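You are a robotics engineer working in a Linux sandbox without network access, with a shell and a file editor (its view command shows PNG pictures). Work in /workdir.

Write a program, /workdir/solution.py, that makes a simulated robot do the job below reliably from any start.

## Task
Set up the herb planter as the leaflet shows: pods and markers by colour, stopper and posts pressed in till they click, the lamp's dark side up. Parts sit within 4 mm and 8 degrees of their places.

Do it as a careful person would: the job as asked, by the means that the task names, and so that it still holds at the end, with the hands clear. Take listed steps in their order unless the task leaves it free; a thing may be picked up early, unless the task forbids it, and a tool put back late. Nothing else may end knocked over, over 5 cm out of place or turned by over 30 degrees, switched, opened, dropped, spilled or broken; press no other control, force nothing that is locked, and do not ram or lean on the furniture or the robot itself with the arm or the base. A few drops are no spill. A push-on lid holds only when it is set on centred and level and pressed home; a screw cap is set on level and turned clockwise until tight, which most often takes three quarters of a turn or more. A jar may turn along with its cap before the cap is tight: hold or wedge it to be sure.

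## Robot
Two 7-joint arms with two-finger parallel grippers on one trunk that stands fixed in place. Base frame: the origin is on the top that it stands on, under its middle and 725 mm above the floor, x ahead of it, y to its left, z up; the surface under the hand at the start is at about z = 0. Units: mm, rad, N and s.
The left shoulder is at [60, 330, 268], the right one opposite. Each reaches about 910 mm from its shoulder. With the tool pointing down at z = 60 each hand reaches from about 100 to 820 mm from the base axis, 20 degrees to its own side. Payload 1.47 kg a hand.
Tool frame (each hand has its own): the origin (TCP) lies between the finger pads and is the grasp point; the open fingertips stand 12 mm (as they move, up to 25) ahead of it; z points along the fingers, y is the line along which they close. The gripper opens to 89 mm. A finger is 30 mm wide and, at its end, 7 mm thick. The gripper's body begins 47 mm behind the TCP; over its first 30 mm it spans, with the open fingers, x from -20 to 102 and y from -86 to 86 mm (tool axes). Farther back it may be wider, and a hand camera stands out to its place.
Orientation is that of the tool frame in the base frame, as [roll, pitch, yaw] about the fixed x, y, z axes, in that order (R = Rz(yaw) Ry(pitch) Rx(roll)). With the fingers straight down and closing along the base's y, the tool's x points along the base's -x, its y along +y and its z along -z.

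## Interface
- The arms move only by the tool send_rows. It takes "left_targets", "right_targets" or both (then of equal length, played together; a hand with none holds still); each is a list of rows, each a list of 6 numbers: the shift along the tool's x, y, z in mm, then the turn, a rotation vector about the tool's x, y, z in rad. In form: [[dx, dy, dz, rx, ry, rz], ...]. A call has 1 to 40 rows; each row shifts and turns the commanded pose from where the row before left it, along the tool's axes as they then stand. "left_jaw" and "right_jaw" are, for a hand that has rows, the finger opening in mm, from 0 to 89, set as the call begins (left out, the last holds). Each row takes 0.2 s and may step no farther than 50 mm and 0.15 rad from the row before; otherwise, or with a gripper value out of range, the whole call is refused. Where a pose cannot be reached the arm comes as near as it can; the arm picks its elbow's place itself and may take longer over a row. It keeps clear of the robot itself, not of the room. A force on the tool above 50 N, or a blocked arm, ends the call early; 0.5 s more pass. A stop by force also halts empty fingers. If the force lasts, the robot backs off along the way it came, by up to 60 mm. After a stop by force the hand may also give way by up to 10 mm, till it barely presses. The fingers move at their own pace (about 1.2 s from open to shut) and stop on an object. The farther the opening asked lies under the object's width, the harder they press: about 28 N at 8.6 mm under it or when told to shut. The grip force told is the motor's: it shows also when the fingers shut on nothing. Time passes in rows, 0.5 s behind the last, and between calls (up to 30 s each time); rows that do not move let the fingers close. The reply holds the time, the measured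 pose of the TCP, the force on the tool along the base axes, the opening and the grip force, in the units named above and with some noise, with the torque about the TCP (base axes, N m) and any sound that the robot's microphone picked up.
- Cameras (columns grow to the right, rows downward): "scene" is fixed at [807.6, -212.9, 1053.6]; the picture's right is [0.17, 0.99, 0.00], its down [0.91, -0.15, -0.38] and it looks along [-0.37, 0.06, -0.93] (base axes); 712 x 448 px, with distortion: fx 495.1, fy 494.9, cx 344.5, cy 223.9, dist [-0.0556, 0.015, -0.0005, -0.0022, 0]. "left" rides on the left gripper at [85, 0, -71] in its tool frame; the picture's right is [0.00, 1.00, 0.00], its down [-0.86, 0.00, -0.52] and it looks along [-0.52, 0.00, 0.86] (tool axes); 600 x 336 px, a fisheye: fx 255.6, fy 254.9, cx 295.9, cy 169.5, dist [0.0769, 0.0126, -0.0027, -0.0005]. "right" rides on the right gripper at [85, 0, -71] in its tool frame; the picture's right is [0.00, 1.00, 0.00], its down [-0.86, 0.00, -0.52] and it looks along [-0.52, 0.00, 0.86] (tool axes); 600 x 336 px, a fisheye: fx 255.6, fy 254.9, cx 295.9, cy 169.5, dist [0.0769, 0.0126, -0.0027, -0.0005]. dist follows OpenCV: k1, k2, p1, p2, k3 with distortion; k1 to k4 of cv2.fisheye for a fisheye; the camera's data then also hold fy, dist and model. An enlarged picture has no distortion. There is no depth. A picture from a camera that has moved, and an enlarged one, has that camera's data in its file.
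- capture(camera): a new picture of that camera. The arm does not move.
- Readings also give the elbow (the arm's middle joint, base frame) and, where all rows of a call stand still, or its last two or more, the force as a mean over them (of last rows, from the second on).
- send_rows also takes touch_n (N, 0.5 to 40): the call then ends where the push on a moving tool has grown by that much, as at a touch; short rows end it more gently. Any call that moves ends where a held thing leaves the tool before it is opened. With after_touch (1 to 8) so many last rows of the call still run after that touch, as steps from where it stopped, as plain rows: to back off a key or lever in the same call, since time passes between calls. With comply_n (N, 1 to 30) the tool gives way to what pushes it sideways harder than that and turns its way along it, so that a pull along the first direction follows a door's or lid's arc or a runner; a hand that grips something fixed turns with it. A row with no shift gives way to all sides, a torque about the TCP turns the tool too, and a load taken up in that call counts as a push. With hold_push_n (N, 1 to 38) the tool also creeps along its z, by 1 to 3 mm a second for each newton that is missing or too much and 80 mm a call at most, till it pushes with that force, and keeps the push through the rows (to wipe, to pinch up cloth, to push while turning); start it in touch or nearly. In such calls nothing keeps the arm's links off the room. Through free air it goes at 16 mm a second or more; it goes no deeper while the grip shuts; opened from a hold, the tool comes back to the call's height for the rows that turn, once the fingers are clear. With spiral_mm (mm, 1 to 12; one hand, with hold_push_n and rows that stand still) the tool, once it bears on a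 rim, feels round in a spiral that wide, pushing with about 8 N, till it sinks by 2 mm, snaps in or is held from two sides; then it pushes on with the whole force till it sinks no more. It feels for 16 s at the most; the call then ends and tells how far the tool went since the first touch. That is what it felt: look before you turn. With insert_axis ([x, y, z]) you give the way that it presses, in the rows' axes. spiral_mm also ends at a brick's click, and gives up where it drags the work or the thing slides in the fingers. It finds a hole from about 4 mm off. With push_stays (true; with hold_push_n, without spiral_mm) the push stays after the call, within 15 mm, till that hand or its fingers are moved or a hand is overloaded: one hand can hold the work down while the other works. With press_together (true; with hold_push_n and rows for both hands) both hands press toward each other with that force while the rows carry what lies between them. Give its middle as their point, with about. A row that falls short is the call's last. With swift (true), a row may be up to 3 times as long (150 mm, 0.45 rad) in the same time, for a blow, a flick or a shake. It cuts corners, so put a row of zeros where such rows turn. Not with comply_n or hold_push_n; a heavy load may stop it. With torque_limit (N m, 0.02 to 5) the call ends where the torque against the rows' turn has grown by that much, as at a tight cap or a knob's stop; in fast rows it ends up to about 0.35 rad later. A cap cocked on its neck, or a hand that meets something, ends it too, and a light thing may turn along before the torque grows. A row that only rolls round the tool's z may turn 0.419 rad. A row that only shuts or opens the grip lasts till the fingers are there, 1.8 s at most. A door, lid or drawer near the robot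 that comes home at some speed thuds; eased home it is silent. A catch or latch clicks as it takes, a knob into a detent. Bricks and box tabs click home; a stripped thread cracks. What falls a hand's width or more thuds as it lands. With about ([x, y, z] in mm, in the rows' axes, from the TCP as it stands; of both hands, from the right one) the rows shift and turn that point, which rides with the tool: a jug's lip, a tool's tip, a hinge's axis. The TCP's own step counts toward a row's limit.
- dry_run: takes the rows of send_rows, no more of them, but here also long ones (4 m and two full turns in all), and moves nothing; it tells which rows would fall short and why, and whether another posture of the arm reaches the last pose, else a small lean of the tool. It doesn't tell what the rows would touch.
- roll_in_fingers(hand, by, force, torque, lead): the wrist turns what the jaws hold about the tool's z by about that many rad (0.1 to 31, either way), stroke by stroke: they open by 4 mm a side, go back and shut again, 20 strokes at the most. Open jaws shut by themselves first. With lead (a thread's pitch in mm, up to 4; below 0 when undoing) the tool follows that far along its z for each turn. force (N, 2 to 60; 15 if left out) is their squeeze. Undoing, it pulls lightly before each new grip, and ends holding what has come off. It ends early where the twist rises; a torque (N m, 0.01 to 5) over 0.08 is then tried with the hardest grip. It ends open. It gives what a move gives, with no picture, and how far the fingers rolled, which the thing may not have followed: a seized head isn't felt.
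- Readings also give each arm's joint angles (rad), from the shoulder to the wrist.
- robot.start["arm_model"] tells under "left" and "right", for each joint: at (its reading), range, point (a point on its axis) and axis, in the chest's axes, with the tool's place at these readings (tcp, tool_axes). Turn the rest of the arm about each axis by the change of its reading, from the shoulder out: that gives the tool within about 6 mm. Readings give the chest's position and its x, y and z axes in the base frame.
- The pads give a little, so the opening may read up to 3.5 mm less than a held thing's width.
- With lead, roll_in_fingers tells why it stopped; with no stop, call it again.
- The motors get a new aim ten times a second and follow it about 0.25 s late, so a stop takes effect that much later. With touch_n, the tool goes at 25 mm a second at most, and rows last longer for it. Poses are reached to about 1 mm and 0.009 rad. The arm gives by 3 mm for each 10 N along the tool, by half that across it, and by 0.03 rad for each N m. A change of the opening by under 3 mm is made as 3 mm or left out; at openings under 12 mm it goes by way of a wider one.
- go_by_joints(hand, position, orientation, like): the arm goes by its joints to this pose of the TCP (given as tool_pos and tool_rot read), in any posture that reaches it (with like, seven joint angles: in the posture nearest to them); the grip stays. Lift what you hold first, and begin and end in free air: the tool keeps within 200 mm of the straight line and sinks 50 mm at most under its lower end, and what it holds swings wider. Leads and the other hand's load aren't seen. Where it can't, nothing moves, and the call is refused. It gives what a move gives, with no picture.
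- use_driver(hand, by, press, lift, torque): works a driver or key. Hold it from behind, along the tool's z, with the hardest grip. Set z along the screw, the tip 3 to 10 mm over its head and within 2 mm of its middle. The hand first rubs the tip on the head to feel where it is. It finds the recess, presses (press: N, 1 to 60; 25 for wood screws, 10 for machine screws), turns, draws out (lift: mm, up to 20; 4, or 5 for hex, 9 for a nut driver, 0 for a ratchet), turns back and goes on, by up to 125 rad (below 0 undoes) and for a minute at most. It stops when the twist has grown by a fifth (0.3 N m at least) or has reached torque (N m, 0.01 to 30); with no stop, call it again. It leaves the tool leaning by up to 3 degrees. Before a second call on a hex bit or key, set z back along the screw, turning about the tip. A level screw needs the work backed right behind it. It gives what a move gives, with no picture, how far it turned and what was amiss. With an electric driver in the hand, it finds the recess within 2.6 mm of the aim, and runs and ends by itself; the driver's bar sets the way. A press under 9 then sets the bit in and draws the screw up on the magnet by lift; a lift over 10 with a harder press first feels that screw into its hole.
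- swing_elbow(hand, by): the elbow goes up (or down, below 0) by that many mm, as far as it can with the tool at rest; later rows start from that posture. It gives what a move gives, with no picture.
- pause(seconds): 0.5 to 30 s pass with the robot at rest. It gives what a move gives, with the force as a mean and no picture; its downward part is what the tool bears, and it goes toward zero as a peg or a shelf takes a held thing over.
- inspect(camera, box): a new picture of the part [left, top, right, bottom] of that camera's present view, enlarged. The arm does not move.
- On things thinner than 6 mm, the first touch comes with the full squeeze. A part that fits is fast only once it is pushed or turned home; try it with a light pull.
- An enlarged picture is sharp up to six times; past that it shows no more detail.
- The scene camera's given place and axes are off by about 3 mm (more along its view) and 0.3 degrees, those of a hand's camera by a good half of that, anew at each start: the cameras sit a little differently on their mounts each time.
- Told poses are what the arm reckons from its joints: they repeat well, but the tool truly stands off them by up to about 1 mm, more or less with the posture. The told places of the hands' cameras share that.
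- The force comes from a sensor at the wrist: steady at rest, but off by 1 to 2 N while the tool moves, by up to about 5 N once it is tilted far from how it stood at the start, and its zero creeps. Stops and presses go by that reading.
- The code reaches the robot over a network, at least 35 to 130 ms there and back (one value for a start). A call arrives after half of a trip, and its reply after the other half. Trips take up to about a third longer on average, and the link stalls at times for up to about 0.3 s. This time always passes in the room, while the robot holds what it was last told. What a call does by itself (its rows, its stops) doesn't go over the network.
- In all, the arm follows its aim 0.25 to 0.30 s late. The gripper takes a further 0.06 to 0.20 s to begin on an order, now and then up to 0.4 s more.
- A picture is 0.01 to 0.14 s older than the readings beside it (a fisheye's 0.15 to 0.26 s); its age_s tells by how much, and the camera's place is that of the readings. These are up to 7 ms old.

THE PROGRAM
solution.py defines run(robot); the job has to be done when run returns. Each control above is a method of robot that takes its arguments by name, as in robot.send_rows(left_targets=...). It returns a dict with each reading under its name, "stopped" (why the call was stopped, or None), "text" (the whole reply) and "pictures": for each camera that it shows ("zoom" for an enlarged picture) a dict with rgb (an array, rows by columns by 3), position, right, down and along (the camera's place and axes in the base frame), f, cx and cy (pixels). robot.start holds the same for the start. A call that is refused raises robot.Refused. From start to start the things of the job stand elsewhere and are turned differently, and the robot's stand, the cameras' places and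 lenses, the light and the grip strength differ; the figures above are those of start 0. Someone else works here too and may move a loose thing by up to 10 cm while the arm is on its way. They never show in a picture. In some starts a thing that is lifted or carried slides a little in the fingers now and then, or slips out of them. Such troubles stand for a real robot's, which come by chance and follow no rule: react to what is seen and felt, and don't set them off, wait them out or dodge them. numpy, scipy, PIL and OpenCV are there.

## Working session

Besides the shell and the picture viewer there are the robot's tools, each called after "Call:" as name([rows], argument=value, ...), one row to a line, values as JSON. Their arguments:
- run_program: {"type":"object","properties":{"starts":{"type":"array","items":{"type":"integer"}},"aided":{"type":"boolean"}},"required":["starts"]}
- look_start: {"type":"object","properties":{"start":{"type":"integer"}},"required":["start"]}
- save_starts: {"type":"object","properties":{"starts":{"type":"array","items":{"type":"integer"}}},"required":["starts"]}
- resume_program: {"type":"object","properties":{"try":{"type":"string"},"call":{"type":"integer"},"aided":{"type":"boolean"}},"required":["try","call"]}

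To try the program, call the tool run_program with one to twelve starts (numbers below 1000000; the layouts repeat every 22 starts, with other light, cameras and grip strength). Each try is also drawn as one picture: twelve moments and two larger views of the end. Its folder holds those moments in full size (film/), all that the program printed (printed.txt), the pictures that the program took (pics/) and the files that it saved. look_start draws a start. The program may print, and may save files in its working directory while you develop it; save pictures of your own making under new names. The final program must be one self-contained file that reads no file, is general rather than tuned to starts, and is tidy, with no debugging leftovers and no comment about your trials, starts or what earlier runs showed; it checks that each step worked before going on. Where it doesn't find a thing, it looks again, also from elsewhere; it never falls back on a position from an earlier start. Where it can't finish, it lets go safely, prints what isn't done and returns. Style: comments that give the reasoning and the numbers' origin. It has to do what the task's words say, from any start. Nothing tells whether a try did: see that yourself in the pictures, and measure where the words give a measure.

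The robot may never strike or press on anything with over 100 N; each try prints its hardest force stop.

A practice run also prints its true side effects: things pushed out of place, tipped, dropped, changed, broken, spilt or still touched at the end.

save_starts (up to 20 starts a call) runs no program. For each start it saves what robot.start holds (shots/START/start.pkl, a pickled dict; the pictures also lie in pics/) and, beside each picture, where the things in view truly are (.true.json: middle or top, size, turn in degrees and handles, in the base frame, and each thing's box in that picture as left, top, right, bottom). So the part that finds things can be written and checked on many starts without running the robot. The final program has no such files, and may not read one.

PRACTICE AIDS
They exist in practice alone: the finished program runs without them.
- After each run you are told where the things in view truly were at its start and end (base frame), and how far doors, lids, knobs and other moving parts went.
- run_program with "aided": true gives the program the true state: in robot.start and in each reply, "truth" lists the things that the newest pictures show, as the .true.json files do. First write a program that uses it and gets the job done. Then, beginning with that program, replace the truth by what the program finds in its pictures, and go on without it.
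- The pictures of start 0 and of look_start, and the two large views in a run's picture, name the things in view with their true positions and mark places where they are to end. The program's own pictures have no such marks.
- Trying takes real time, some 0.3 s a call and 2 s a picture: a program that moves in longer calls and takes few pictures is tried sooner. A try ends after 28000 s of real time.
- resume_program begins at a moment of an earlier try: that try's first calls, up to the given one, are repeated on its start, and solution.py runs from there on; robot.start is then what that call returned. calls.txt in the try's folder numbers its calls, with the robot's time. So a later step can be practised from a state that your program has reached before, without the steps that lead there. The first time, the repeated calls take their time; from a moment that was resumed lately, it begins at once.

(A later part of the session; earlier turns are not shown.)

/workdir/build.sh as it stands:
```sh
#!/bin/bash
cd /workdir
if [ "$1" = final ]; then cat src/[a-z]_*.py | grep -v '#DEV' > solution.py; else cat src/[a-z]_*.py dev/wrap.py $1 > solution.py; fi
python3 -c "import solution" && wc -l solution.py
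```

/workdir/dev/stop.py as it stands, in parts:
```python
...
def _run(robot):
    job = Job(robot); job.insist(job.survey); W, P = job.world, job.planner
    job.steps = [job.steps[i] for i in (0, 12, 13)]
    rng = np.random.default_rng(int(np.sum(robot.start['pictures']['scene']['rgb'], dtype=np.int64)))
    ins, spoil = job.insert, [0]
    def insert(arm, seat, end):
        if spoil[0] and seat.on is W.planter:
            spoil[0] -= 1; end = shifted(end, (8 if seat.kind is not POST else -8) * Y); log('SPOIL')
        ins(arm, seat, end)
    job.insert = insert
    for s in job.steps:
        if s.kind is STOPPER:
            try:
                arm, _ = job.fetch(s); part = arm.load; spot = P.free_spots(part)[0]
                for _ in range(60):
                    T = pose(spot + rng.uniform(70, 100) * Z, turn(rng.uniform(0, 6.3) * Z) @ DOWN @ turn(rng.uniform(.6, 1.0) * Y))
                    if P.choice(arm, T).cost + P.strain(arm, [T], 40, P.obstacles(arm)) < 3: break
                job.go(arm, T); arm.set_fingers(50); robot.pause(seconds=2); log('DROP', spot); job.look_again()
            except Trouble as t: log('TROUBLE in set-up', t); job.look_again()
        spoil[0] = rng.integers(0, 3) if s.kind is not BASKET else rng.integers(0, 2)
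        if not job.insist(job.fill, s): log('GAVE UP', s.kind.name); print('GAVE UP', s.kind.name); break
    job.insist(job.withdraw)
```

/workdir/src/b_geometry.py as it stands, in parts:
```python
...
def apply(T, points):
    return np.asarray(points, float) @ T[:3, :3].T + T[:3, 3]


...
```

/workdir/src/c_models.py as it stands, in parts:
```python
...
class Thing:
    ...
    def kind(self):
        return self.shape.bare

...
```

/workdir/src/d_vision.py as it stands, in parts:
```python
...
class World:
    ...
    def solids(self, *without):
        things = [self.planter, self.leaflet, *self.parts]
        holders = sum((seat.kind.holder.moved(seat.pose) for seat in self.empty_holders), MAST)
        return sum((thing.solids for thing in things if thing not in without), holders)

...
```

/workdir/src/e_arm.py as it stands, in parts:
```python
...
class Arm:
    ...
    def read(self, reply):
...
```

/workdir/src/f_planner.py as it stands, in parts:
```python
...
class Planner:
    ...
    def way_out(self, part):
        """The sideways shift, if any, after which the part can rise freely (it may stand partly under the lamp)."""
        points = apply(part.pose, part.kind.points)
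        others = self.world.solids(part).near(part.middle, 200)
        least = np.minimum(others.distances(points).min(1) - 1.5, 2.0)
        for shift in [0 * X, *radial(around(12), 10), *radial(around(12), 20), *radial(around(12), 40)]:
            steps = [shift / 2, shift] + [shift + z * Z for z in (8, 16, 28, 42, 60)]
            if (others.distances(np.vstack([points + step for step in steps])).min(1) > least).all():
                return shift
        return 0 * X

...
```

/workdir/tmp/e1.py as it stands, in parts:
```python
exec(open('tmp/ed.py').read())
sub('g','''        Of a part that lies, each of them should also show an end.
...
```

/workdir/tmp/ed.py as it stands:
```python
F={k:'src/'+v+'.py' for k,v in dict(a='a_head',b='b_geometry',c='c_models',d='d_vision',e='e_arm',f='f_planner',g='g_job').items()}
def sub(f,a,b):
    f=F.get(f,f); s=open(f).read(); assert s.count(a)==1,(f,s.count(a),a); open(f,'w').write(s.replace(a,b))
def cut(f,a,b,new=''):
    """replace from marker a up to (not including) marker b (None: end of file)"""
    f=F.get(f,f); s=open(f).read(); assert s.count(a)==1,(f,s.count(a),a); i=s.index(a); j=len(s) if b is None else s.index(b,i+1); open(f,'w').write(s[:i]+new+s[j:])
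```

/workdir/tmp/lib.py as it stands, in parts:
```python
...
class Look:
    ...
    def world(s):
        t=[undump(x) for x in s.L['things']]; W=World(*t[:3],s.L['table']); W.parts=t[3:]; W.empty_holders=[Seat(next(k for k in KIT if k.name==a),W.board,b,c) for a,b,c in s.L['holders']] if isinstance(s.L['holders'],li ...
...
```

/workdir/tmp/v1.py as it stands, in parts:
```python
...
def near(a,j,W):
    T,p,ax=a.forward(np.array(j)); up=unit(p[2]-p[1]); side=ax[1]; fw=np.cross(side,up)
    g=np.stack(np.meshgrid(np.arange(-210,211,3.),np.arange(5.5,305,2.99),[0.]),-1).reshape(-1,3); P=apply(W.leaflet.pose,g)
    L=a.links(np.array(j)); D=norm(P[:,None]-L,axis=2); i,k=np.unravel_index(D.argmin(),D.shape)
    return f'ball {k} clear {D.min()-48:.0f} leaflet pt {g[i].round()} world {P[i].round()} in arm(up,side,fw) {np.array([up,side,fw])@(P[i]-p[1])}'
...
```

```bash
cd /workdir && cat src/c_models.py
```

```text
# ---------------------------------------------------------------------------------------- the things

# A tone weighs red, green and blue so that a clear step from a thing to what lies round it comes to 1.
# The board is about (215, 145, 100) and the table (200, 150, 75); the coloured tones sum to zero, so
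# that shadows and white things hardly count.
TONES = {"green": np.array([-1, 1, 0]) / 40, "purple": np.array([0, -1, 1]) / 45,
         "red": np.array([1, -2, 1]) / 50, "blue": np.array([-1, 0, 1]) / 70,
         "pale": np.array([-0.5, 0, 1]) / 25, "dark": np.array([-1, -1, -1]) / 120,
         "board": np.array([1, -2, 1]) / 20}
PALE_OR_DARK = np.array([TONES["pale"], TONES["dark"]]) * 2.5  # metal mirrors whatever lies round it
YELLOW_OR_DARK = np.array([-TONES["board"] * 2, TONES["dark"] * 2.5])  # brass, against the board
DARK_OR_GREY = np.array([TONES["dark"], TONES["blue"] * 2])  # wood in deep shadow is still brown

# Where to look for a thing: ranges of hue (degrees), saturation and brightness (both 0 to 1).
COLOURS = {"green": ((90, 170), (0.3, 1), (0.2, 1)), "purple": ((255, 315), (0.3, 1), (0.25, 1)),
           "red": ((-15, 11), (0.5, 1), (0.45, 1)), "blue": ((195, 235), (0.5, 1), (0.4, 1)),
           "black": ((-30, 330), (0, 1), (0, 0.26)), "pale": ((-30, 330), (0, 0.33), (0.45, 1)),
           "wood": ((12, 50), (0.35, 0.85), (0.45, 1))}


def edge(point, along, outward, face, other_face, tone):
    """Edge samples as [sample, item, axis]. A sample shows if just one of its two faces is turned to the
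    camera; a mark drawn on a surface has one face only. Of a pair of tones, either will do."""
    tones = np.broadcast_to(tone, (2, 3))
    return np.stack(np.broadcast_arrays(point, along, outward, face, other_face, *tones), 1).astype(float)


def radial(angles, r, z=0.0):
    return np.stack([r * np.cos(angles), r * np.sin(angles), np.full(len(angles), z)], 1)


def ring(r, z, tone, face=(0, 1), other_face=(0, 0), outward=(1, 0), at=(0, 0)):
    """A round edge, with a sample every 3 mm; directions are given as (radial, axial)."""
    a = around(max(12, int(2 * r)))
    return edge(radial(a, r, z) + [*at, 0], radial(a + np.pi / 2, 1), radial(a, *outward),
                radial(a, *face), radial(a, *other_face), tone)


def lathe(profile, tone, spacing=3):
    """The outline of a turned body; its profile is a list of (radius, height) from the bottom up."""
    profile = np.array(profile, float)
    steps = np.diff(profile, axis=0)
    faces = unit(steps[:, ::-1] * [1, -1])
    edges = [ring(r, z, tone, below, above, below + above)
             for (r, z), below, above in zip(profile[1:], faces, faces[1:])]
    a, half_facet = around(36), np.pi / 36
    for start, step, face in zip(profile, steps, faces):
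        count = int(step[1] / spacing)
        for share in (np.arange(count) + 0.5) / max(count, 1):
            edges.append(edge(radial(a, *(start + share * step)), radial(a, *unit(step)), radial(a, *face),
                              radial(a - half_facet, *face), radial(a + half_facet, *face), tone))
    return np.vstack(edges)


def outline(block, tone, spacing):
    """The outline of a box. One without height is a patch drawn on a level surface."""
    middle, half, edges = block.poses[0, :3, 3], block.half[0], []
    for (a, b, along), sign_a, sign_b in itertools.product(((X, Z, Y), (Y, Z, X), (X, Y, Z)), (-1, 1), (-1, 1)):
        count = int(2 * half @ along / spacing)
        shares = np.linspace(-1, 1, 2 * count + 1)[1::2, None]
        points = middle + half * (sign_a * a + sign_b * b + shares * along)
        if half[2] > 0:
            edges.append(edge(points, along, sign_a * a + sign_b * b, sign_a * a, sign_b * b, tone))
        elif sign_b > 0:
            edges.append(edge(points, along, sign_a * a, Z, 0 * Z, tone))
    return np.vstack(edges)


class Shape:
    """What a thing looks like. Its origin is the middle of its underside.

    `spot` is a point that shows in `colour`, `grain` the step of a search for it. A part that stands in
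    a holder has a second shape, `with_holder`.
    """

    def __init__(self, name, solids, edges, colour=None, spot=(0, 0, 0), grain=3.0):
        self.name, self.solids = name, solids
        self.edges = self.edges_from_afar = self.edges_on_planter = np.vstack(edges)
        self.colour, self.spot, self.grain = colour, np.array(spot, float), grain
        self.points = np.vstack(solids.surfaces(2.5 * grain))
        self.size = np.ptp(self.points, axis=0)
        self.middle = self.points.min(0) + self.size / 2
        self.is_round = solids.is_round.all()
        self.holder, self.with_holder, self.bare = Solids(), self, self

    @property
    def is_squat(self):
        """Whether it stands without a holder."""
        return self.with_holder is self.bare

    def held_by(self, holder, edges=(), above=0.0):
        self.holder = holder
        shown = self.edges[self.edges[:, 0, 2] >= above]
        self.with_holder = Shape(self.name, self.solids + holder, [shown, *edges], self.colour, self.spot, self.grain)
        self.with_holder.bare, self.with_holder.middle = self, self.middle
        return self


def in_brass_ring(shape, radius):
    edges = lathe([(0, 0), (radius, 0), (radius, RING_TOP), (0, RING_TOP)], YELLOW_OR_DARK)
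    return shape.held_by(cylinder(radius, 0, RING_TOP), [edges], above=RING_TOP + 2)


def pod(colour):
    tone = TONES[colour]
    edges = [lathe([(0, 0), (16, 0), (18, 2), (18, 37)], TONES["dark"]),
             lathe([(17.8, 38), (17.8, 46), (17, 48), (0, 48)], tone),
             ring(17.8, 38, tone, face=(1, 0), outward=(0, -1)), ring(5, 48, -tone)]
    return Shape(colour + " pod", cylinder(18, 0, 48), edges, colour, (0, 0, 44))


def marker(colour):
    plate = box((-16, 16), (-3, 3), (60, 80))
    edges = [outline(box((-15.7, 15.7), (-2.3, 2.3), (60.3, 79.7)), TONES[colour], 3),  # its edges are rounded
             lathe([(0, 0), (2, 0), (2.9, 1), (2.9, 58)], TONES[colour])]
    return in_brass_ring(Shape(colour + " marker", plate + cylinder(3, 0, 60), edges, colour, (0, 0, 70), 2.0), 8.7)


# All sizes are measured in enlarged pictures. The planter's x runs along it, its y to its back.
BOARD_TOP, PLANTER_TOP, RING_TOP = 12.0, 60.0, 20.0
WELLS = [(-70, -12), (0, -12), (70, -12)]
MARKER_HOLES = [(-35, 30), (35, 30), (105, 30)]
POST_HOLES = [(-134, 22), (134, 22)]
FILLER = (-128, -22)
HOLES = [(at, r) for places, r in ((WELLS, 22.7), (MARKER_HOLES, 3.5), (POST_HOLES, 8.3), ([FILLER], 11.2))
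         for at in places]
HERBS = ("green", "purple", "red")

PLANTER = Shape("planter", box((-150, 150), (-45, 45), (0, PLANTER_TOP)),
                [outline(box((-150, 150), (-45, 45), (30, PLANTER_TOP)), TONES["pale"] / 1.5, 10),
                 *[ring(r, PLANTER_TOP, TONES["dark"] * 1.5, at=at) for at, r in HOLES]],
                "pale", (0, 28, PLANTER_TOP), 6.0)
BOARD_BOX = box((-340, 340), (-150, 150), (0, BOARD_TOP))
BOARD = Shape("board", BOARD_BOX, [outline(BOARD_BOX, TONES["board"], 15)], grain=10.0)
SHEET = box((-210, 210), (5.5, 304.5), (-2, 0))
TOP_EDGE = np.linspace([-210, 304.5, 0], [210, 304.5, 0], 43)
LEAFLET_SLOPE = np.pi / 3
LEAFLET_FOOT = box((-210, 210), (0, 190), (0, 6)).moved(pose(R=turn(-LEAFLET_SLOPE * X)))
LEAFLET = Shape("leaflet", SHEET + LEAFLET_FOOT, [outline(SHEET, TONES["pale"] / 2, 12)], grain=8.0)
PATCH = Shape("patch of the table", cylinder(110, 0, 30), [np.zeros((0, 7, 3))], grain=12.0)  # fills a hand's view

BASKET = Shape("basket", cylinder(22, 0, 44),
               [lathe([(0, 0), (20, 0), (22, 2), (22, 44), (0, 44)], DARK_OR_GREY),
                ring(19, 42, TONES["dark"] * 6)], "black", (0, 0, 22))
PODS = {colour: pod(colour) for colour in HERBS}
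DOME_PROFILE = [(0, 0), (25.7, 0), (25.7, 33), (22.5, 37), (0, 37)]
DOME = Shape("dome", cylinder(26, 0, 37),
             [lathe(DOME_PROFILE, TONES["pale"] * 3),
              lathe([(0, 0), (23.2, 0), (23.2, 34), (0, 34)], TONES["pale"] * 2),
              ring(25.7, 0, -TONES["dark"] * 2.5, face=(0, -1)),  # its bright rim tells when it is upside down
              ring(23.2, 0, TONES["dark"] * 2.5, face=(0, -1))], "pale", (0, 0, 30))
# From afar the two faces of its clear wall blur into one outline; against the white planter it looks grey.
DOME.edges_from_afar = lathe([(0, 0), (24.1, 0), (24.1, 33), (22, 36), (0, 36)], TONES["pale"] * 1.5)
DOME.edges_on_planter = lathe(DOME_PROFILE, [TONES["pale"] * 3, TONES["dark"] * 5])
MARKERS = {colour: marker(colour) for colour in HERBS}
ON_EDGE = turn(np.arctan2(60, 13) * Y)  # a marker can also rest on its tip and a corner of its plate
STOPPER = Shape("stopper", cylinder(15, 8, 20) + cylinder(10.5, 0, 8),
                [lathe([(0, 8), (15, 8), (15, 18), (13, 20), (0, 20)], TONES["blue"] * 1.5),
                 lathe([(0, 0), (9, 0), (10.5, 1.5), (10.5, 8)], TONES["blue"] * 1.5)], "blue", (0, 0, 15))
POST = in_brass_ring(Shape("post", cylinder(8, 0, 120) + cylinder(4.9, 120, 134),
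                           [lathe([(0, 0), (7, 0), (8, 1), (8, 120), (0, 120)], PALE_OR_DARK, 7),
                            lathe([(4.9, 124), (4.9, 132), (3.3, 134), (0, 134)], PALE_OR_DARK),
                            ring(8, 120, TONES["pale"] * 2)], "pale", (0, 0, 124), 2.5), 14)
LAMP_BOX = box((-148, 148), (-18, 18), (0, 12.5))
LAMP_STANDS = box((-97, -83), (-30, 30), (-40, 0)) + box((83, 97), (-30, 30), (-40, 0))
LAMP = Shape("lamp", LAMP_BOX,
             [outline(LAMP_BOX, TONES["pale"] / 1.5, 8),
              outline(box((-110, 110), (-11.9, 11.9), (13, 13)), TONES["dark"] / 2, 5),
              *[ring(5.4, 12.5, TONES["dark"] * 1.5, at=(x, 0)) for x, _ in POST_HOLES]],
             "pale", (0, 15, 12.5), 4.0).held_by(LAMP_STANDS)  # sought by its frame, as glare can whiten the panel


class Thing:
    """A shape at a pose; `seat` is its place on the planter once it has been put there."""

    def __init__(self, shape, T):
        self.shape, self.pose, self.seat = shape, T, None

    @property
    def kind(self):
        return self.shape.bare

    @property
    def middle(self):
        return apply(self.pose, self.shape.middle)

    @property
    def solids(self):
        return self.shape.solids.moved(self.pose)

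    @property
    def tilt(self):
        return angle(self.pose[:3, 2], Z)

    def margin(self, points):
        """How far inside its outline the points lie, seen from above."""
        return (self.shape.size[:2] / 2 - np.abs(apply(inverse(self.pose), points)[..., :2])).min(-1)
```

```bash
cd /workdir && sed -n 270,466p src/d_vision.py
```

```text
        mount_error = pose(change[:3], turn(change[3:6]))
        planter = pose(start[:3, 3] + change[6:9], turn(change[9:]) @ start[:3, :3])
        rows, offsets, weights = [], [], []
        for view in views:
            view.camera = view.told @ mount_error
            points, across, offset, clear, noise = view.offsets(PLANTER, planter, others, reach)
            axes = view.camera[:3, :3]
            rows.append(np.c_[-across @ axes, -np.cross(points - view.eye, across) @ axes,
                              across, np.cross(points - planter[:3, 3], across)])
            offsets.append(offset)
            weights.append(clear / noise ** 2)
        change += robust_step(*map(np.concatenate, (rows, offsets, weights)), reach / 4,
                              np.r_[camera_freedom, planter_freedom], change)
    return mount_error, planter


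KIT = {LAMP: 1, BASKET: 3, **dict.fromkeys(PODS.values(), 1), STOPPER: 1, **dict.fromkeys(MARKERS.values(), 1),
       DOME: 3, POST: 2}
TABLE = box((-1500, 1500), (-1500, 1500), (-200, 0))
MAST = cylinder(62, 0, 210) + cylinder(30, 210, 1000)
SURE, LIKELY, DOUBTFUL = 0.75, 0.5, 0.4  # shares of a part's edges that have to be found


class World:
    """What is known to stand on the table."""

    def __init__(self, planter, board, leaflet, table_outline):
        self.planter, self.board, self.leaflet, self.table_outline = planter, board, leaflet, table_outline
        self.parts, self.empty_holders = [], []
        self.vanished = []  # parts that were not where they should have been
        self.dropped = set()  # kinds of which one has left the fingers, and may now lie anywhere

    def solids(self, *without):
        things = [self.planter, self.leaflet, *self.parts]
        holders = sum((seat.kind.holder.moved(seat.pose) for seat in self.empty_holders), MAST)
        return sum((thing.solids for thing in things if thing not in without), holders)

    def missing(self, kind):
        return KIT[kind] - sum(part.kind is kind for part in self.parts)

    def forget(self, part):
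        self.parts.remove(part)
        self.vanished.append(part)

    def move_planter(self, T):
        self.planter.pose = T
        for part in self.parts:
            if part.seat:
                part.pose = part.seat.pose

    def on_table(self, points, margin):
        corners = self.table_outline
        inward = unit(np.cross(Z, np.roll(corners, -1, 0) - corners))
        return (points @ inward.T - (corners * inward).sum(1)).min(1) > margin

    def in_work_area(self, points, margin):
        """The parts are laid out on and beside the board, and may be moved by 100 mm or roll a little."""
        return self.on_table(points, margin) & (self.board.margin(points) > margin - 230)

    def work_area(self):
        """Points 30 mm apart, just above the board and the table round it."""
        places = np.array(list(itertools.product(range(0, 1001, 30), range(-900, 901, 30), [30.0])))
        return places[self.in_work_area(places, -30)]

    def places(self, kind, view, pixels, height):
        """The points that the pixels show, if they lie at this height above whatever a part can rest on."""
        places = view.at_height(pixels, height)
        for support in [self.board] + [self.planter] * (kind in self.dropped):
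            higher = view.at_height(pixels, height + support.pose[2, 3] + support.shape.size[2])
            places = np.where(support.margin(higher)[:, None] > 0, higher, places)
        return places

    def guesses(self, shape, R, view, pixels, others, level=True):
        """For each turn of R about the vertical, the best of the places where the pixels could show the shape."""
        height = shape.spot @ R[2] - (shape.points @ R[2]).min()
        if shape is not shape.bare:
            places = view.at_height(pixels, BOARD_TOP + height)
        elif level:
            places = self.places(shape, view, pixels, height)
        else:
            places = view.at_height(pixels, height)
            places = places[np.abs(self.board.margin(places) + 15) < 25]
        if len(places) == 0:
            return []
        middle = places[np.argmin(norm(places - places.mean(0), axis=1))]
        return [best_shift(shape, pose(middle - R @ shape.spot, R), places - middle, [view], others)
                for R in turns_about_z(shape, R, np.pi if R[2, 2] > 0.99 else 2 * np.pi)]

    def standing(self, kind, views, pixels, others):
        shape = kind.with_holder
        return best_fit(shape, self.guesses(shape, np.eye(3), views[0], pixels, others), views, others, STANDING)

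    def anyhow(self, kind, views, pixels, others):
        """The best reading of some pixels of the first view as a part that stands, leans or lies."""
        standing = self.standing(kind, views, pixels, others)
        if not kind.is_squat and kind not in self.dropped:  # any long edge would pass for a lying post
            return standing
        tilts = (0, np.pi / 2, np.pi) if kind.is_squat else (0,) if kind is LAMP else (np.pi / 2,)
        turns = [turn(tilt * X) for tilt in tilts] + [ON_EDGE] * (kind in MARKERS.values())
        guesses = [guess for R in turns for guess in self.guesses(kind, R, views[0], pixels, others)]
        if kind.is_squat:  # half on the board, half on the table
            guesses += self.guesses(kind, turn(0.38 * X), views[0], pixels, others, level=False)
        loose = best_fit(kind, guesses, views, others, LOOSE, 10)
        if kind.is_round:
            loose = either_end_first(loose, views, others)
        nearly_standing = loose.tilt < 0.15 and abs(loose.middle[2] - standing.middle[2]) < 4
        return standing if standing.merit > loose.merit - (20 if nearly_standing else 4) else loose

    def unexplained(self, kind, view, pixels, others):
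        """Those of the pixels that lie where the part can be, and do not show a known thing."""
        places = self.places(kind, view, pixels, kind.spot[2] - kind.with_holder.points[:, 2].min())
        keep = self.on_table(places, -30) if kind in self.dropped else self.in_work_area(places, -30)
        keep[keep] = ~(others + view.robot_solids).hide(places[keep], view.eye, shrink=-3.0)
        return pixels[keep]

    def patches(self, kind, views):
        """The patches in a part's colour, each from a view that shows it well; large ones are cut up."""
        for view in views:
            for pixels in blobs(view, view.mask(kind.colour), kind.grain):
                pixels = self.unexplained(kind, view, pixels, self.solids())
                if len(pixels) < 6:
                    continue
                places = view.at_height(pixels, BOARD_TOP + kind.spot[2]) - (kind.spot - kind.middle)
                central = view.border(places) >= np.max([other.border(places) for other in views], 0)
                cells = (places - places.min(0))[:, :2] // max(90, kind.size[0]) @ [1, 100]
                for cell in np.unique(cells[central]):
                    yield view, pixels[cells == cell]

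    def plausible(self, part):
        """Enough of a found part has to show, its holder has to be on the board, and it has to have room."""
        core = apply(part.pose, 0.8 * part.kind.points + 0.2 * part.kind.middle)
        return (part.samples >= 24 + 12 * min(part.tilt, 1) and self.on_table(part.middle[None], -5)[0]
                and (part.shape is part.kind or self.board.margin(part.middle) > 0)
                and all(other.solids.clearance(core) > -1 for other in (self.planter, self.leaflet, *self.parts)))

    def search(self, views, disproved=()):
        """Adds the missing parts that the views show: first those that surely stand, then the others."""
        for read, enough in ((self.standing, SURE), (self.anyhow, LIKELY)):
            for kind in filter(self.missing, KIT):
                found = [(read(kind, [view], pixels, self.solids()), view, pixels)
                         for view, pixels in self.patches(kind, views)]
                while found and self.missing(kind):
                    found.sort(key=lambda entry: entry[0].merit + 0.2 * entry[0].samples)  # half hidden ones last
                    part, view, pixels = found.pop()
                    seen_before = any(old.kind is kind and norm(old.middle - part.middle) < 10 for old in disproved)
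                    if part.share > enough and not seen_before and self.plausible(part):
                        self.parts.append(part)
                        rest = self.unexplained(kind, view, pixels, self.solids())
                        if len(rest) >= 6:
                            found.append((read(kind, [view], rest, self.solids()), view, rest))

    def update(self, whole, tiles, held):
        """Follows the planter if it has moved, drops the parts that are gone and seeks the missing ones."""
        planter, others = self.planter, self.solids(self.planter)
        if Fit(PLANTER, planter.pose, tiles, others, UNMOVED).share < SURE:
            found = find_around(PLANTER, planter.pose[:3, 3], 130, turns_about_z(PLANTER), whole, Solids())
            if found.merit > Fit(PLANTER, planter.pose, [whole], Solids(), UNMOVED).merit + 5:
                self.move_planter(found.pose)
        for part in [part for part in self.parts if not part.seat and part not in held]:
            found = Fit(part.shape, part.pose, tiles, self.solids(part), UNMOVED)
            if found.samples >= 24 and found.share < LIKELY:
                self.parts.remove(part)
        self.search(tiles, disproved=self.vanished)


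def find_world(view):
    """The planter, the board under it, the leaflet behind that, and the table's outline; None if unsure."""
    planter = find_planter(view)
    if planter is None or planter.share < LIKELY:
        return None
    board = find_around(BOARD, planter.middle * [1, 1, 0], 200, turns_about_z(BOARD, span=np.pi), view, planter.solids)
    if board.pose[:3, 1] @ board.middle > 0:
        board.pose = board.pose @ spin(np.pi)  # its y now points to the robot's side
    turns = [board.pose[:3, :3] @ turn(a * Z) @ turn(LEAFLET_SLOPE * X) for a in np.arange(-0.6, 0.61, 0.05)]
    leaflet = find_around(LEAFLET, apply(board.pose, [0, 220, 0]), 250, turns, view, planter.solids)
    wood = cv2.morphologyEx(view.mask("wood").astype(np.uint8), cv2.MORPH_OPEN, np.ones((5, 5), np.uint8))
    contour = max(cv2.findContours(wood, cv2.RETR_EXTERNAL, cv2.CHAIN_APPROX_SIMPLE)[0], key=cv2.contourArea)
    hull = cv2.convexHull(view.at_height(contour[:, 0], 0)[:, :2].astype(np.float32))[:, 0]
    return World(planter, board, leaflet, np.c_[hull, np.zeros(len(hull))])


def read_leaflet(leaflet, view):
    """The herbs' colours, counted from the stopper, in the panel "from above" at the sheet's lower right."""
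    panel = np.stack(np.meshgrid(np.arange(10, 200.0), np.arange(16, 81.0), [0.0]), -1)[:, :, 0]
    picture = view.colours(apply(leaflet.pose, panel))
    picture /= np.percentile(picture, 80, (0, 1))  # the paper is taken as white
    hue, saturation, brightness = cv2.split(cv2.cvtColor(picture, cv2.COLOR_RGB2HSV))
    along = {}
    for colour in ("blue", *HERBS):
        low, high = COLOURS[colour][0]
        shown = ((hue - low) % 360 < high - low) & (saturation > 0.15) & (brightness > 0.5)
        if shown.sum() < 60:  # each disc covers about 300 square mm
            return None
        along[colour] = np.median(panel[shown, 0])
    return sorted(HERBS, key=lambda herb: abs(along[herb] - along["blue"]))
```

```bash
cd /workdir && python3 - <<'E'
exec(open('tmp/ed.py').read())
sub('f','''        points = apply(part.pose, part.kind.points)
        others = self.world.solids(part).near(part.middle, 200)
''','''        if not part.kind.is_squat and part.tilt < 0.5:  # it stands in a holder, which would drag the board along
            return 0 * X
        points = apply(part.pose, part.kind.points)
        others = self.world.solids(part).near(part.middle, 200)
''')
E
sed -i 's/spoil\[0\] = rng.integers(0, 3) if s.kind is not BASKET else rng.integers(0, 2)/spoil[0] = 2 if s.kind is POST or "marker" in s.kind.name else rng.integers(0, 2)/; s/for i in (0, 12, 13)/for i in (9, 12, 13)/' dev/stop.py && ./build.sh dev/stop.py && sed -n 1,270p src/d_vision.py | awk '/def find_in_fingers/,/^def [a-z_]*\(.*\):$/' | head -5; grep -n "def find_in_fingers" -A32 src/d_vision.py
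```

```text
2168 solution.py
def find_in_fingers(kind, T, pads, view, was_pushed):
178:def find_in_fingers(kind, T, pads, view, was_pushed):
179-    """The pose of a part that was last at T. It can slide down; if it was pushed, also up, or turn about the pads."""
180-    if kind in MARKERS.values() and angle(view.eye - pads[:3, 3], T[:3, 2]) < 0.35:
181-        return Thing(kind, T)  # its plate hides its stem, so the picture has nothing to tell
182-    closing = pads[:3, 1]
183-    down = unit(closing * closing[2] - Z)
184-
185-    def slid(way, by):
186-        return shifted(pads @ pose(R=turn(by * Y)) @ inverse(pads) @ T, way * down)
187-
188-    def worth(change):
189-        """One picture leaves much open, so a change has to show the more clearly the larger it is."""
190-        way, by = change
191-        doubt = 0.1 * (way != 0) + 0.004 * abs(way) + 0.1 * (abs(by) > 0.02) + 0.5 * abs(by)
192-        return view.agreement(kind, slid(way, by), closing) - doubt
193-
194-    ways = np.arange(-15 if was_pushed else 0, 21, 1.5)
195-    turns = np.linspace(-0.3, 0.3, 41 if kind.size[2] > 60 else 21)  # steps that move its end by about 1 mm
196-    if not was_pushed and kind is not LAMP:  # only the lamp is long and heavy enough to turn by its weight
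197-        turns = [0.0]
198-    guess = slid(*max(itertools.product(ways, turns), key=worth))
199-    return Fit(kind, guess, [view], Solids(), [0.3, 0.2, 0.4, 0.003, 0.01, 0.003], pads, 2)
200-
201-
202-def find_in_seat(kind, home, views, others):
203-    """The pose of a part that has been put at `home`: there, unless a raised or tipped pose fits clearly better."""
204-    there = Fit(kind, home, views, others, [1.0, 1.0, 0.7, 0.015, 0.015, 0.03])
205-    pivot = home @ pose(12 * Z)
206-    tipped = [pivot @ pose(-12 * Z, turn(lean)) for lean in radial(around(6), min(0.2, 12 / kind.size.max()))]
207-    guesses = [(0, T) for T in tipped + [shifted(home, z * Z) for z in (0, 5, 10, 15, 25)]]
208-    other = best_fit(kind, guesses, views, others, [0.7, 0.7, 3, 0.1, 0.1, 0.2], len(guesses), pivot)
209-    return other if other.share > there.share + 0.15 else there
210-
```

Call:
run_program(starts=[13,20,5,11], aided=true)

```text
start 13: the program ran to its end; ended at 556 s after 387 calls; force stops 0; side effects: none; picture: runs/042_start13/film.png
truly, at the start (base frame, mm): herb planter middle [538.0, 225.0, 42.0], turned 178.0 degrees; seed basket middle [850.0, 175.0, 34.0], turned 67.0 degrees; green seed pod middle [752.0, 170.0, 36.0], turned 175.0 degrees; seedling dome middle [583.0, 326.0, 31.0], turned -160.0 degrees; green herb marker middle [235.0, 99.0, 52.0], turned 178.0 degrees; seed basket middle [869.0, 82.0, 34.0], turned -74.0 degrees; purple seed pod middle [336.0, 161.0, 36.0], turned 178.0 degrees; seedling dome middle [444.0, 365.0, 26.0], turned 178.0 degrees; purple herb marker middle [238.0, 223.0, 52.0], turned 178.0 degrees; seed basket middle [803.0, 81.0, 34.0], turned -82.0 degrees; red seed pod middle [728.0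, 272.0, 36.0], turned 22.0 degrees; seedling dome middle [369.0, 339.0, 31.0], turned -125.0 degrees; red herb marker middle [236.0, 161.0, 52.0], turned 178.0 degrees; grow lamp middle [535.0, 105.0, 59.0], turned 178.0 degrees; filler stopper middle [285.0, 127.0, 22.0], turned 178.0 degrees; lamp post middle [714.0, 71.0, 79.0], turned 178.0 degrees
truly, at the end (base frame, mm): herb planter middle [538.0, 225.0, 42.0], turned 178.0 degrees; seed basket middle [850.0, 175.0, 34.0], turned 67.0 degrees; green seed pod middle [752.0, 170.0, 36.0], turned 175.0 degrees; seedling dome middle [583.0, 326.0, 31.0], turned -160.0 degrees; green herb marker middle [572.0, 194.0, 80.0], turned -2.0 degrees; seed basket middle [870.0, 82.0, 34.0], turned -74.0 degrees; purple seed pod middle [336.0, 161.0, 36.0], turned 178.0 degrees; seedling dome middle [444.0, 365.0, 26.0], turned 178.0 degrees; purple herb marker middle [238.0, 223.0, 52.0], turned 178.0 degrees; seed basket middle [803.0, 81.0, 34.0], turned -82.0 degrees; red seed pod middle [729.0, 272.0, 36.0], turned 22.0 degrees; seedling dome middle [369.0, 339.0, 31.0], turned -125.0 degrees; red herb marker middle [236.0, 161.0, 52.0], turned 178.0 degrees; grow lamp middle [535.0, 105.0, 59.0], turned 178.0 degrees; filler stopper middle [667.0, 244.0, 74.0], turned -58.0 degrees; lamp post middle [714.0, 71.0, 79.0], turned 178.0 degrees
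Setback: the green marker does not go in.
Setback: the green marker does not go in.
Setback: the stopper does not go in.
Setback: the post does not go in.
Setback: the post does not go in.
Setback: the post does not go in.

start 20: the program ran to its end; ended at 404 s after 330 calls; force stops 0; side effects: none; picture: runs/042_start20/film.png
truly, at the start (base frame, mm): herb planter middle [529.0, -52.0, 42.0], turned -85.0 degrees; seed basket middle [397.0, -448.0, 22.0], turned 49.0 degrees; green seed pod middle [462.0, -278.0, 36.0], turned 89.0 degrees; seedling dome middle [608.0, 162.0, 31.0], turned -17.0 degrees; green herb marker middle [409.0, 258.0, 52.0], turned 89.0 degrees; seed basket middle [386.0, -346.0, 34.0], turned 89.0 degrees; purple seed pod middle [490.0, 171.0, 36.0], turned 22.0 degrees; seedling dome middle [661.0, 309.0, 25.0], turned -51.0 degrees; purple herb marker middle [533.0, 256.0, 52.0], turned 89.0 degrees; seed basket middle [597.0, -313.0, 34.0], turned 14.0 degrees; red seed pod middle [516.0, -270.0, 36.0], turned -173.0 degrees; seedling dome middle [656.0, -46.0, 31.0], turned -161.0 degrees; red herb marker middle [471.0, 257.0, 52.0], turned 89.0 degrees; grow lamp middle [417.0, -42.0, 59.0], turned 89.0 degrees; filler stopper middle [437.0, 208.0, 22.0], turned 89.0 degrees; lamp post middle [383.0, -221.0, 79.0], turned 89.0 degrees
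truly, at the end (base frame, mm): herb planter middle [529.0, -52.0, 42.0], turned -85.0 degrees; seed basket middle [397.0, -448.0, 22.0], turned 49.0 degrees; green seed pod middle [462.0, -278.0, 36.0], turned 89.0 degrees; seedling dome middle [608.0, 162.0, 31.0], turned -17.0 degrees; green herb marker middle [557.0, -14.0, 80.0], turned 95.0 degrees; seed basket middle [386.0, -346.0, 34.0], turned 89.0 degrees; purple seed pod middle [491.0, 171.0, 36.0], turned 22.0 degrees; seedling dome middle [661.0, 309.0, 25.0], turned -50.0 degrees; purple herb marker middle [533.0, 256.0, 52.0], turned 89.0 degrees; seed basket middle [598.0, -313.0, 34.0], turned 14.0 degrees; red seed pod middle [516.0, -270.0, 36.0], turned -173.0 degrees; seedling dome middle [656.0, -46.0, 31.0], turned -161.0 degrees; red herb marker middle [471.0, 257.0, 52.0], turned 89.0 degrees; grow lamp middle [417.0, -42.0, 59.0], turned 89.0 degrees; filler stopper middle [496.0, 73.0, 74.0], turned -133.0 degrees; lamp post middle [383.0, -221.0, 79.0], turned 89.0 degrees
Setback: the green marker does not go in.
Setback: the green marker does not go in.
Setback: the post does not go in.
Setback: the post does not go in.
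Setback: the post is no longer where it was.

start 5: the program ran to its end; ended at 1211 s after 1055 calls; force stops 2, the hardest at 50 N; side effects: none; picture: runs/042_start5/film.png
truly, at the start (base frame, mm): herb planter middle [543.0, -48.0, 42.0], turned 91.0 degrees; seed basket middle [568.0, -367.0, 34.0], turned 138.0 degrees; green seed pod middle [479.0, -284.0, 36.0], turned 91.0 degrees; seedling dome middle [553.0, 157.0, 31.0], turned 91.0 degrees; green herb marker middle [402.0, 249.0, 52.0], turned 91.0 degrees; seed basket middle [429.0, -441.0, 22.0], turned -6.0 degrees; purple seed pod middle [469.0, 150.0, 36.0], turned 91.0 degrees; seedling dome middle [606.0, 244.0, 31.0], turned 91.0 degrees; purple herb marker middle [526.0, 252.0, 52.0], turned 91.0 degrees; seed basket middle [645.0, -76.0, 34.0], turned 49.0 degrees; red seed pod middle [583.0, -262.0, 36.0], turned 161.0 degrees; seedling dome middle [640.0, 21.0, 31.0], turned -123.0 degrees; red herb marker middle [464.0, 250.0, 52.0], turned 91.0 degrees; grow lamp middle [423.0, -51.0, 59.0], turned 91.0 degrees; filler stopper middle [432.0, 200.0, 22.0], turned 91.0 degrees; lamp post middle [398.0, -231.0, 79.0], turned 91.0 degrees
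truly, at the end (base frame, mm): herb planter middle [544.0, -48.0, 42.0], turned 91.0 degrees; seed basket middle [568.0, -367.0, 34.0], turned 138.0 degrees; green seed pod middle [479.0, -284.0, 36.0], turned 91.0 degrees; seedling dome middle [554.0, 157.0, 31.0], turned 91.0 degrees; green herb marker middle [514.0, -83.0, 80.0], turned 91.0 degrees; seed basket middle [429.0, -441.0, 22.0], turned -6.0 degrees; purple seed pod middle [469.0, 150.0, 36.0], turned 91.0 degrees; seedling dome middle [606.0, 244.0, 31.0], turned 91.0 degrees; purple herb marker middle [526.0, 252.0, 52.0], turned 91.0 degrees; seed basket middle [645.0, -76.0, 34.0], turned 49.0 degrees; red seed pod middle [584.0, -262.0, 36.0], turned 161.0 degrees; seedling dome middle [640.0, 21.0, 31.0], turned -123.0 degrees; red herb marker middle [464.0, 250.0, 52.0], turned 91.0 degrees; grow lamp middle [424.0, -51.0, 59.0], turned 91.0 degrees; filler stopper middle [567.0, -176.0, 82.0], turned 36.0 degrees; lamp post middle [398.0, -231.0, 79.0], turned 91.0 degrees
Setback: the green marker does not go in.
Setback: the green marker does not go in.
Setback: the stopper does not sit right.
Setback: the stopper does not sit right.
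Setback: the stopper does not sit right.
Setback: the stopper does not sit right.
Setback: the stopper does not sit right.
Setback: the stopper does not sit right.
Setback: the stopper does not sit right.
Setback: the stopper does not sit right.
Setback: the stopper does not sit right.
GAVE UP stopper

start 11: the program ran to its end; ended at 1180 s after 896 calls; force stops 0; side effects: none; picture: runs/042_start11/film.png
truly, at the start (base frame, mm): herb planter middle [530.0, 64.0, 42.0], turned 88.0 degrees; seed basket middle [507.0, -246.0, 34.0], turned -158.0 degrees; green seed pod middle [475.0, -164.0, 36.0], turned -93.0 degrees; seedling dome middle [639.0, 83.0, 31.0], turned 131.0 degrees; green herb marker middle [405.0, 367.0, 52.0], turned 88.0 degrees; seed basket middle [404.0, -290.0, 28.0], turned -173.0 degrees; purple seed pod middle [483.0, 279.0, 36.0], turned 23.0 degrees; seedling dome middle [650.0, 185.0, 31.0], turned -151.0 degrees; purple herb marker middle [529.0, 364.0, 52.0], turned 88.0 degrees; seed basket middle [378.0, -167.0, 34.0], turned 88.0 degrees; red seed pod middle [558.0, -174.0, 36.0], turned -164.0 degrees; seedling dome middle [671.0, 358.0, 27.0], turned 70.0 degrees; red herb marker middle [467.0, 366.0, 52.0], turned 88.0 degrees; grow lamp middle [410.0, 67.0, 59.0], turned 88.0 degrees; filler stopper middle [432.0, 317.0, 22.0], turned 88.0 degrees; lamp post middle [375.0, -112.0, 79.0], turned 88.0 degrees
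truly, at the end (base frame, mm): herb planter middle [530.0, 64.0, 42.0], turned 88.0 degrees; seed basket middle [507.0, -246.0, 34.0], turned -158.0 degrees; green seed pod middle [475.0, -164.0, 36.0], turned -93.0 degrees; seedling dome middle [639.0, 83.0, 31.0], turned 131.0 degrees; green herb marker middle [499.0, 28.0, 80.0], turned -91.0 degrees; seed basket middle [404.0, -291.0, 28.0], turned -172.0 degrees; purple seed pod middle [483.0, 279.0, 36.0], turned 23.0 degrees; seedling dome middle [650.0, 185.0, 31.0], turned -151.0 degrees; purple herb marker middle [529.0, 364.0, 52.0], turned 88.0 degrees; seed basket middle [378.0, -167.0, 34.0], turned 88.0 degrees; red seed pod middle [558.0, -174.0, 36.0], turned -164.0 degrees; seedling dome middle [672.0, 357.0, 27.0], turned 71.0 degrees; red herb marker middle [467.0, 366.0, 52.0], turned 88.0 degrees; grow lamp middle [410.0, 67.0, 59.0], turned 88.0 degrees; filler stopper middle [548.0, -65.0, 74.0], turned 137.0 degrees; lamp post middle [504.0, -70.0, 107.0], turned 99.0 degrees
Setback: the green marker does not go in.
Setback: the green marker does not go in.
Setback: the stopper does not stay in its place.
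Setback: the stopper does not stay in its place.
Setback: the stopper does not stay in its place.
Setback: the stopper does not stay in its place.
Setback: the stopper does not stay in its place.
Setback: the stopper does not stay in its place.
Setback: the stopper does not stay in its place.
Setback: the post does not go in.
Setback: the post does not go in.
Setback: the post does not go in.
Setback: the post is no longer where it was.
```

```bash
cd /workdir && awk '/DROP/{f=1} f' runs/042_start5/log.txt | grep -v "nudge\|ease" | cut -c1-170 | head -60
```

```text
169 248s DROP [524.01 351.94 0. ]
185 257s again stopper e4 tilt 0/180; post [394. 148. 79.] t0.0
185 257s ===== stopper
195 272s measure stopper s0.90/76 moved [-2.3 3.6 -5.49] T[-0.2 0.7 -5.5] tilt 1/180
195 272s plan left 1.53 [561.51 423.6 30.59] [ 0.27 -0.07 -0.96] 48 direct
198 276s measure stopper s0.92/112 moved [-0.04 0.01 -0.01] T[-0.3 0.7 -5.5] tilt 1/180
202 281s last s0.96/36 [-0.05 0.06 -0.07]
203 282s grip 29.60 27.80 [0. 0.1 0.2]
207 290s load s0.77/30 change 0.11 was T[ 0.4 0.3 -5.8] tilt 0/179 now T[ 0.5 0.3 -5.9] tilt 0/179
208 290s planter s0.95/61 [ 0.1 -0.16 0.38] T[1. 0.4 0.6] tilt 0/0 dyaw 0.4
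212 295s down 0.00 1.86 True [-0.2 0.2 0.6] T[ 1. 0.6 -5.4] tilt 0/179
214 296s planter s0.94/42 [ 0.17 0.07 -0.1 ] T[1.2 0.5 0.5] tilt 0/0 dyaw 0.5
232 312s >> stopped in row 1 (left hand): the arm was blocked; the commanded pose is now the measured one
232 312s press 0.61 [-0.2 0.3 0.8] T[ 0.2 0. -6.8] tilt 2/180
246 332s planter s0.98/153 [-0.42 0.34 -0.35] T[0.8 0.8 0.2] tilt 0/0 dyaw 0.6
246 332s check s0.83/72 [-1.45 -1.51 1.57] 0.00 T[-0.8 1.5 -7.8] tilt 0/180
255 346s fingerpress 7.99 [-0.1 0.3 0.5]
266 362s planter s0.92/263 [-0.08 -1.01 0.6 ] T[ 0.7 -0.2 0.8] tilt 0/0 dyaw 0.4
266 362s check s0.78/72 [-0.58 -2.1 1.5 ] 0.00 T[-1.2 0.4 -7.1] tilt 0/180
266 362s TROUBLE the stopper does not sit right
278 367s again stopper e7 tilt 0/179; post [394. 148. 79.] t0.0
278 367s ===== stopper
286 378s measure stopper s0.94/72 moved [ 2.42 -0.94 1.8 ] T[ 1.2 -0.5 -5.3] tilt 2/180
286 378s plan right 0.98 [ 570.5 -176.46 101.37] [ 0.03 -0. -1. ] 48 direct
289 384s measure stopper s0.92/108 moved [ 0.02 -0.07 -0.08] T[ 1.2 -0.6 -5.4] tilt 2/180
296 392s last s0.71/34 [-0.07 -0.08 -0.15]
297 394s grip 29.60 27.60 [-0.2 0.6 -0.2]
301 398s load s0.69/33 change 0.08 was T[ 1. -0.2 -5.3] tilt 0/179 now T[ 1. -0.1 -5.3] tilt 0/179
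302 398s planter s0.91/146 [ 0.23 0.21 -0.5 ] T[0.9 0. 0.3] tilt 0/0 dyaw 0.4
307 404s down 0.00 2.18 True [0. 0.5 0.1] T[ 1.1 -0.2 -5.4] tilt 0/179
309 405s planter s0.88/114 [ 0.25 -0.2 -0.04] T[ 1.2 -0.2 0.2] tilt 0/0 dyaw 0.4
338 429s press -1.51 [ 0.5 -0.2 2. ] T[ 0.6 0. -9.2] tilt 0/179
352 447s planter s0.93/263 [-0.35 -0.26 0.36] T[ 0.8 -0.5 0.6] tilt 0/0 dyaw 0.4
352 447s check s0.77/72 [-1.06 3.38 1.31] 0.00 T[ 3.9 1.2 -7.2] tilt 0/180
358 456s >> stopped in row 7 (right hand): the force on the tool passed its limit at 50 N (the readings are from after the stop); the commanded pose is now the measured o
358 456s fingerpress 7.56 [-0.1 0.6 0.1]
369 472s planter s0.91/264 [-0.45 0.07 0.42] T[ 0.4 -0.4 1. ] tilt 0/0 dyaw 0.4
369 472s check s0.77/72 [0.21 1.25 1.27] 0.00 T[ 1.5 0.2 -6.8] tilt 0/180
369 472s TROUBLE the stopper does not sit right
381 476s again stopper e8 tilt 0/180; post [394. 148. 79.] t0.0
381 476s ===== stopper
389 487s measure stopper s0.92/72 moved [-0.85 -0.41 1.3 ] T[ 0.6 -0.2 -5.5] tilt 1/180
389 487s plan right 1.00 [ 567.37 -176.1 101.16] [ 0.01 -0. -1. ] 48 direct
392 494s measure stopper s0.91/108 moved [-0.06 0.01 0.06] T[ 0.6 -0.2 -5.5] tilt 1/180
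396 498s last s0.69/35 [-0.13 0.16 -0.11]
397 500s grip 30.00 28.10 [ 0. 0.4 -0.4]
401 504s load s0.71/33 change 0.06 was T[ 0.7 0.4 -5.1] tilt 0/179 now T[ 0.6 0.4 -5. ] tilt 0/179
402 504s planter s0.91/146 [ 0.55 0.27 -0.6 ] T[ 0.9 -0.1 0.4] tilt 0/0 dyaw 0.4
405 508s down 0.00 2.20 True [0.1 0.6 0. ] T[ 0.9 -0.2 -5.2] tilt 0/180
407 510s planter s0.87/114 [0.45 0.04 0.02] T[ 1.4 -0.1 0.4] tilt 0/0 dyaw 0.4
437 534s press -1.86 [ 0.7 -0.3 2.3] T[ 1.1 0.1 -9.3] tilt 0/179
451 552s planter s0.93/263 [-0.6 -0.38 0.17] T[ 0.8 -0.4 0.6] tilt 0/0 dyaw 0.4
451 552s check s0.78/72 [-0.18 3.29 1.4 ] 0.00 T[ 3.9 0.2 -7.2] tilt 0/180
457 562s fingerpress 7.34 [-0.2 0.2 0.3]
468 577s planter s0.92/263 [ 0.12 -0.09 0.3 ] T[ 0.9 -0.5 0.9] tilt 0/0 dyaw 0.4
468 577s check s0.78/72 [-0.32 3.83 1.11] 0.00 T[ 5. 1.1 -6.9] tilt 0/180
468 577s TROUBLE the stopper does not sit right
480 581s again stopper e6 tilt 0/179; post [394. 148. 79.] t0.0
480 581s ===== stopper
488 594s measure stopper s0.88/72 moved [ 0.18 -0.28 0.11] T[ 1.3 0.4 -5.7] tilt 1/180
```

```bash
cd /workdir && awk '/DROP/{f=1} f' runs/042_start11/log.txt | grep -v "nudge\|ease" | cut -c1-170 | head -34; echo ....; awk '/===== post/{f=1} f' runs/042_start20/log.txt | grep -v "nudge\|ease" | cut -c1-170 | sed -n 24,50p
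```

```text
169 254s DROP [586.07 282.31 12. ]
184 262s again dome e4 tilt 17/0; dome e3 tilt 31/23; stopper e4 tilt 0/57; post [391. 267. 79.] t0.0
184 262s ===== stopper
194 276s measure stopper s0.54/80 moved [-0.45 -0.71 2.29] T[-1.5 -1.7 -1.7] tilt 17/57
194 276s plan left 0.81 [592.74 294.16 47.85] [-0.29 0.04 -0.96] 48 direct
197 281s measure stopper s0.55/123 moved [2.46 2.32 3.23] T[1. 0.6 1.5] tilt 99/57
197 281s plan left 0.26 [580.76 287.68 40.37] [ 0.1 0.13 -0.99] 48 STAGE
202 289s measure stopper s0.62/120 moved [-1.27 -1.88 -3.31] T[-0.3 -1.3 -1.8] tilt 18/57
202 289s plan left 0.73 [582.54 289.46 47.71] [ 0.17 0.25 -0.95] 48 direct
206 294s measure stopper s0.57/117 moved [-0.57 -0.13 0.18] T[-0.8 -1.4 -1.6] tilt 13/57
206 294s plan left 0.65 [584.89 290.23 48.44] [ 0.05 0.22 -0.97] 48 direct
210 299s measure stopper s0.66/124 moved [1.87 1.88 3.35] T[1. 0.4 1.7] tilt 103/57
210 299s plan left 0.75 [585.31 293.88 47.21] [ 0.14 0.18 -0.97] 38 STAGE
213 305s measure stopper s0.59/114 moved [-2.06 -1.8 -3.63] T[-1. -1.4 -1.9] tilt 11/57
213 305s plan left 0.62 [588.26 291.74 48.35] [-0.09 0.16 -0.98] 48 direct
217 309s measure stopper s0.52/115 moved [-0.3 -0.24 -0.05] T[-1.3 -1.6 -2. ] tilt 14/57
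217 309s plan left 0.71 [591.44 296.38 48.01] [-0.23 -0.04 -0.97] 48 direct
220 312s measure stopper s0.56/124 moved [2.36 2.23 3.57] T[1. 0.6 1.6] tilt 99/57
220 312s TROUBLE the stopper does not stay in its place
232 316s again dome e4 tilt 17/0; dome e3 tilt 31/23; stopper e4 tilt 0/57; post [391. 267. 79.] t0.0
232 316s ===== stopper
242 329s measure stopper s0.63/82 moved [2. 1.9 5.89] T[1. 0.8 1.9] tilt 99/57
242 329s plan left 0.25 [580.83 288.07 40.88] [ 0.09 0.12 -0.99] 48 STAGE
248 340s measure stopper s0.59/118 moved [-1.94 -2.3 -3.6 ] T[-1. -1.4 -1.7] tilt 13/57
248 340s plan left 0.65 [585.56 289.98 48.31] [ 0.02 0.23 -0.97] 48 direct
253 348s measure stopper s0.66/122 moved [1.97 2.03 3.31] T[1. 0.6 1.6] tilt 100/57
253 348s plan left 0.32 [580.45 287.63 40.21] [ 0.11 0.14 -0.98] 48 STAGE
258 357s measure stopper s0.60/120 moved [-1.51 -1.84 -3.47] T[-0.5 -1.3 -1.9] tilt 17/57
258 357s plan left 0.74 [583.12 289.41 47.73] [ 0.14 0.26 -0.96] 48 direct
263 364s measure stopper s0.64/127 moved [1.31 1.83 4.17] T[0.8 0.6 2.3] tilt 104/57
263 364s plan left 0.65 [582.21 289.92 40.52] [-0.01 -0.01 -1. ] 48 STAGE
268 374s measure stopper s0.43/112 moved [-1.43 -1.77 -6.29] T[-0.6 -1.2 -4. ] tilt 0/57
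268 374s plan left 0.52 [586.36 295.8 46.67] [ 0. -0. -1.] 48 direct
273 381s measure stopper s0.68/124 moved [1.63 1.95 5.65] T[1. 0.8 1.7] tilt 98/57
....
252 326s TROUBLE the post does not go in
252 326s ===== post
255 329s load s0.85/50 change 24.88 was T[ 12.5 380.1 45.6] tilt 0/0 now T[ 5.2 384.6 46.4] tilt 14/0
258 331s load s0.79/50 change 0.07 was T[ 12.9 380.8 45.1] tilt 0/0 now T[ 12.8 380.8 45.1] tilt 0/0
261 335s down 0.00 15.92 True [ 0.3 -0.2 0.1] T[ 13.3 379.6 15.9] tilt 0/0
262 338s again down -2.57 True [ 0.5 -0.4 1.1]
265 342s plan left 0.01 [395.89 158.9 126.99] [-0. 0. -1.] 34 direct
269 345s measure post s0.36/84 moved [ 6.41 -2.34 0. ] T[ 19.3 377.6 -0. ] tilt 0/0
269 345s TROUBLE the post is no longer where it was
281 349s again dome e3 tilt 25/16; missing post
286 359s sweep [420. 150. 30.] dome e3 tilt 25/16; post [396. 159. 79.] t0.0
286 359s ===== post
286 359s plan left 0.01 [395.91 159.25 126.99] [-0. 0. -1.] 34 direct
291 366s measure post s0.86/57 moved [-0.02 -0.33 -0. ] T[ 12.9 379.9 0. ] tilt 0/0
298 373s last s0.86/57 [-0.05 -0.01 0.06]
299 374s grip 16.00 27.60 [0.3 0.1 0.2]
303 379s load s0.73/49 change 0.21 was T[157. 304.5 84.9] tilt 0/0 now T[156.9 304.6 85.1] tilt 0/0
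304 379s planter s0.94/195 [0.12 0.02 0.17] T[-0.6 0.2 0.5] tilt 0/0 dyaw -0.4
306 383s down 0.00 0.83 True [ 0.5 -0.2 1.3] T[157.5 304.3 29.5] tilt 0/0
308 385s planter s0.92/130 [ 0.08 0.09 -0.04] T[-0.5 0.3 0.4] tilt 0/0 dyaw -0.4
315 390s >> heard: snap
323 396s press -0.56 [ 1.2 -0.6 1.1] T[156.8 304.4 28.1] tilt 0/0
327 400s check s0.80/53 [ 0.12 -0.03 -0.06] 0.00 T[156.6 304.5 28.6] tilt 0/0
330 404s END real 596.96 cpu 18.19
```

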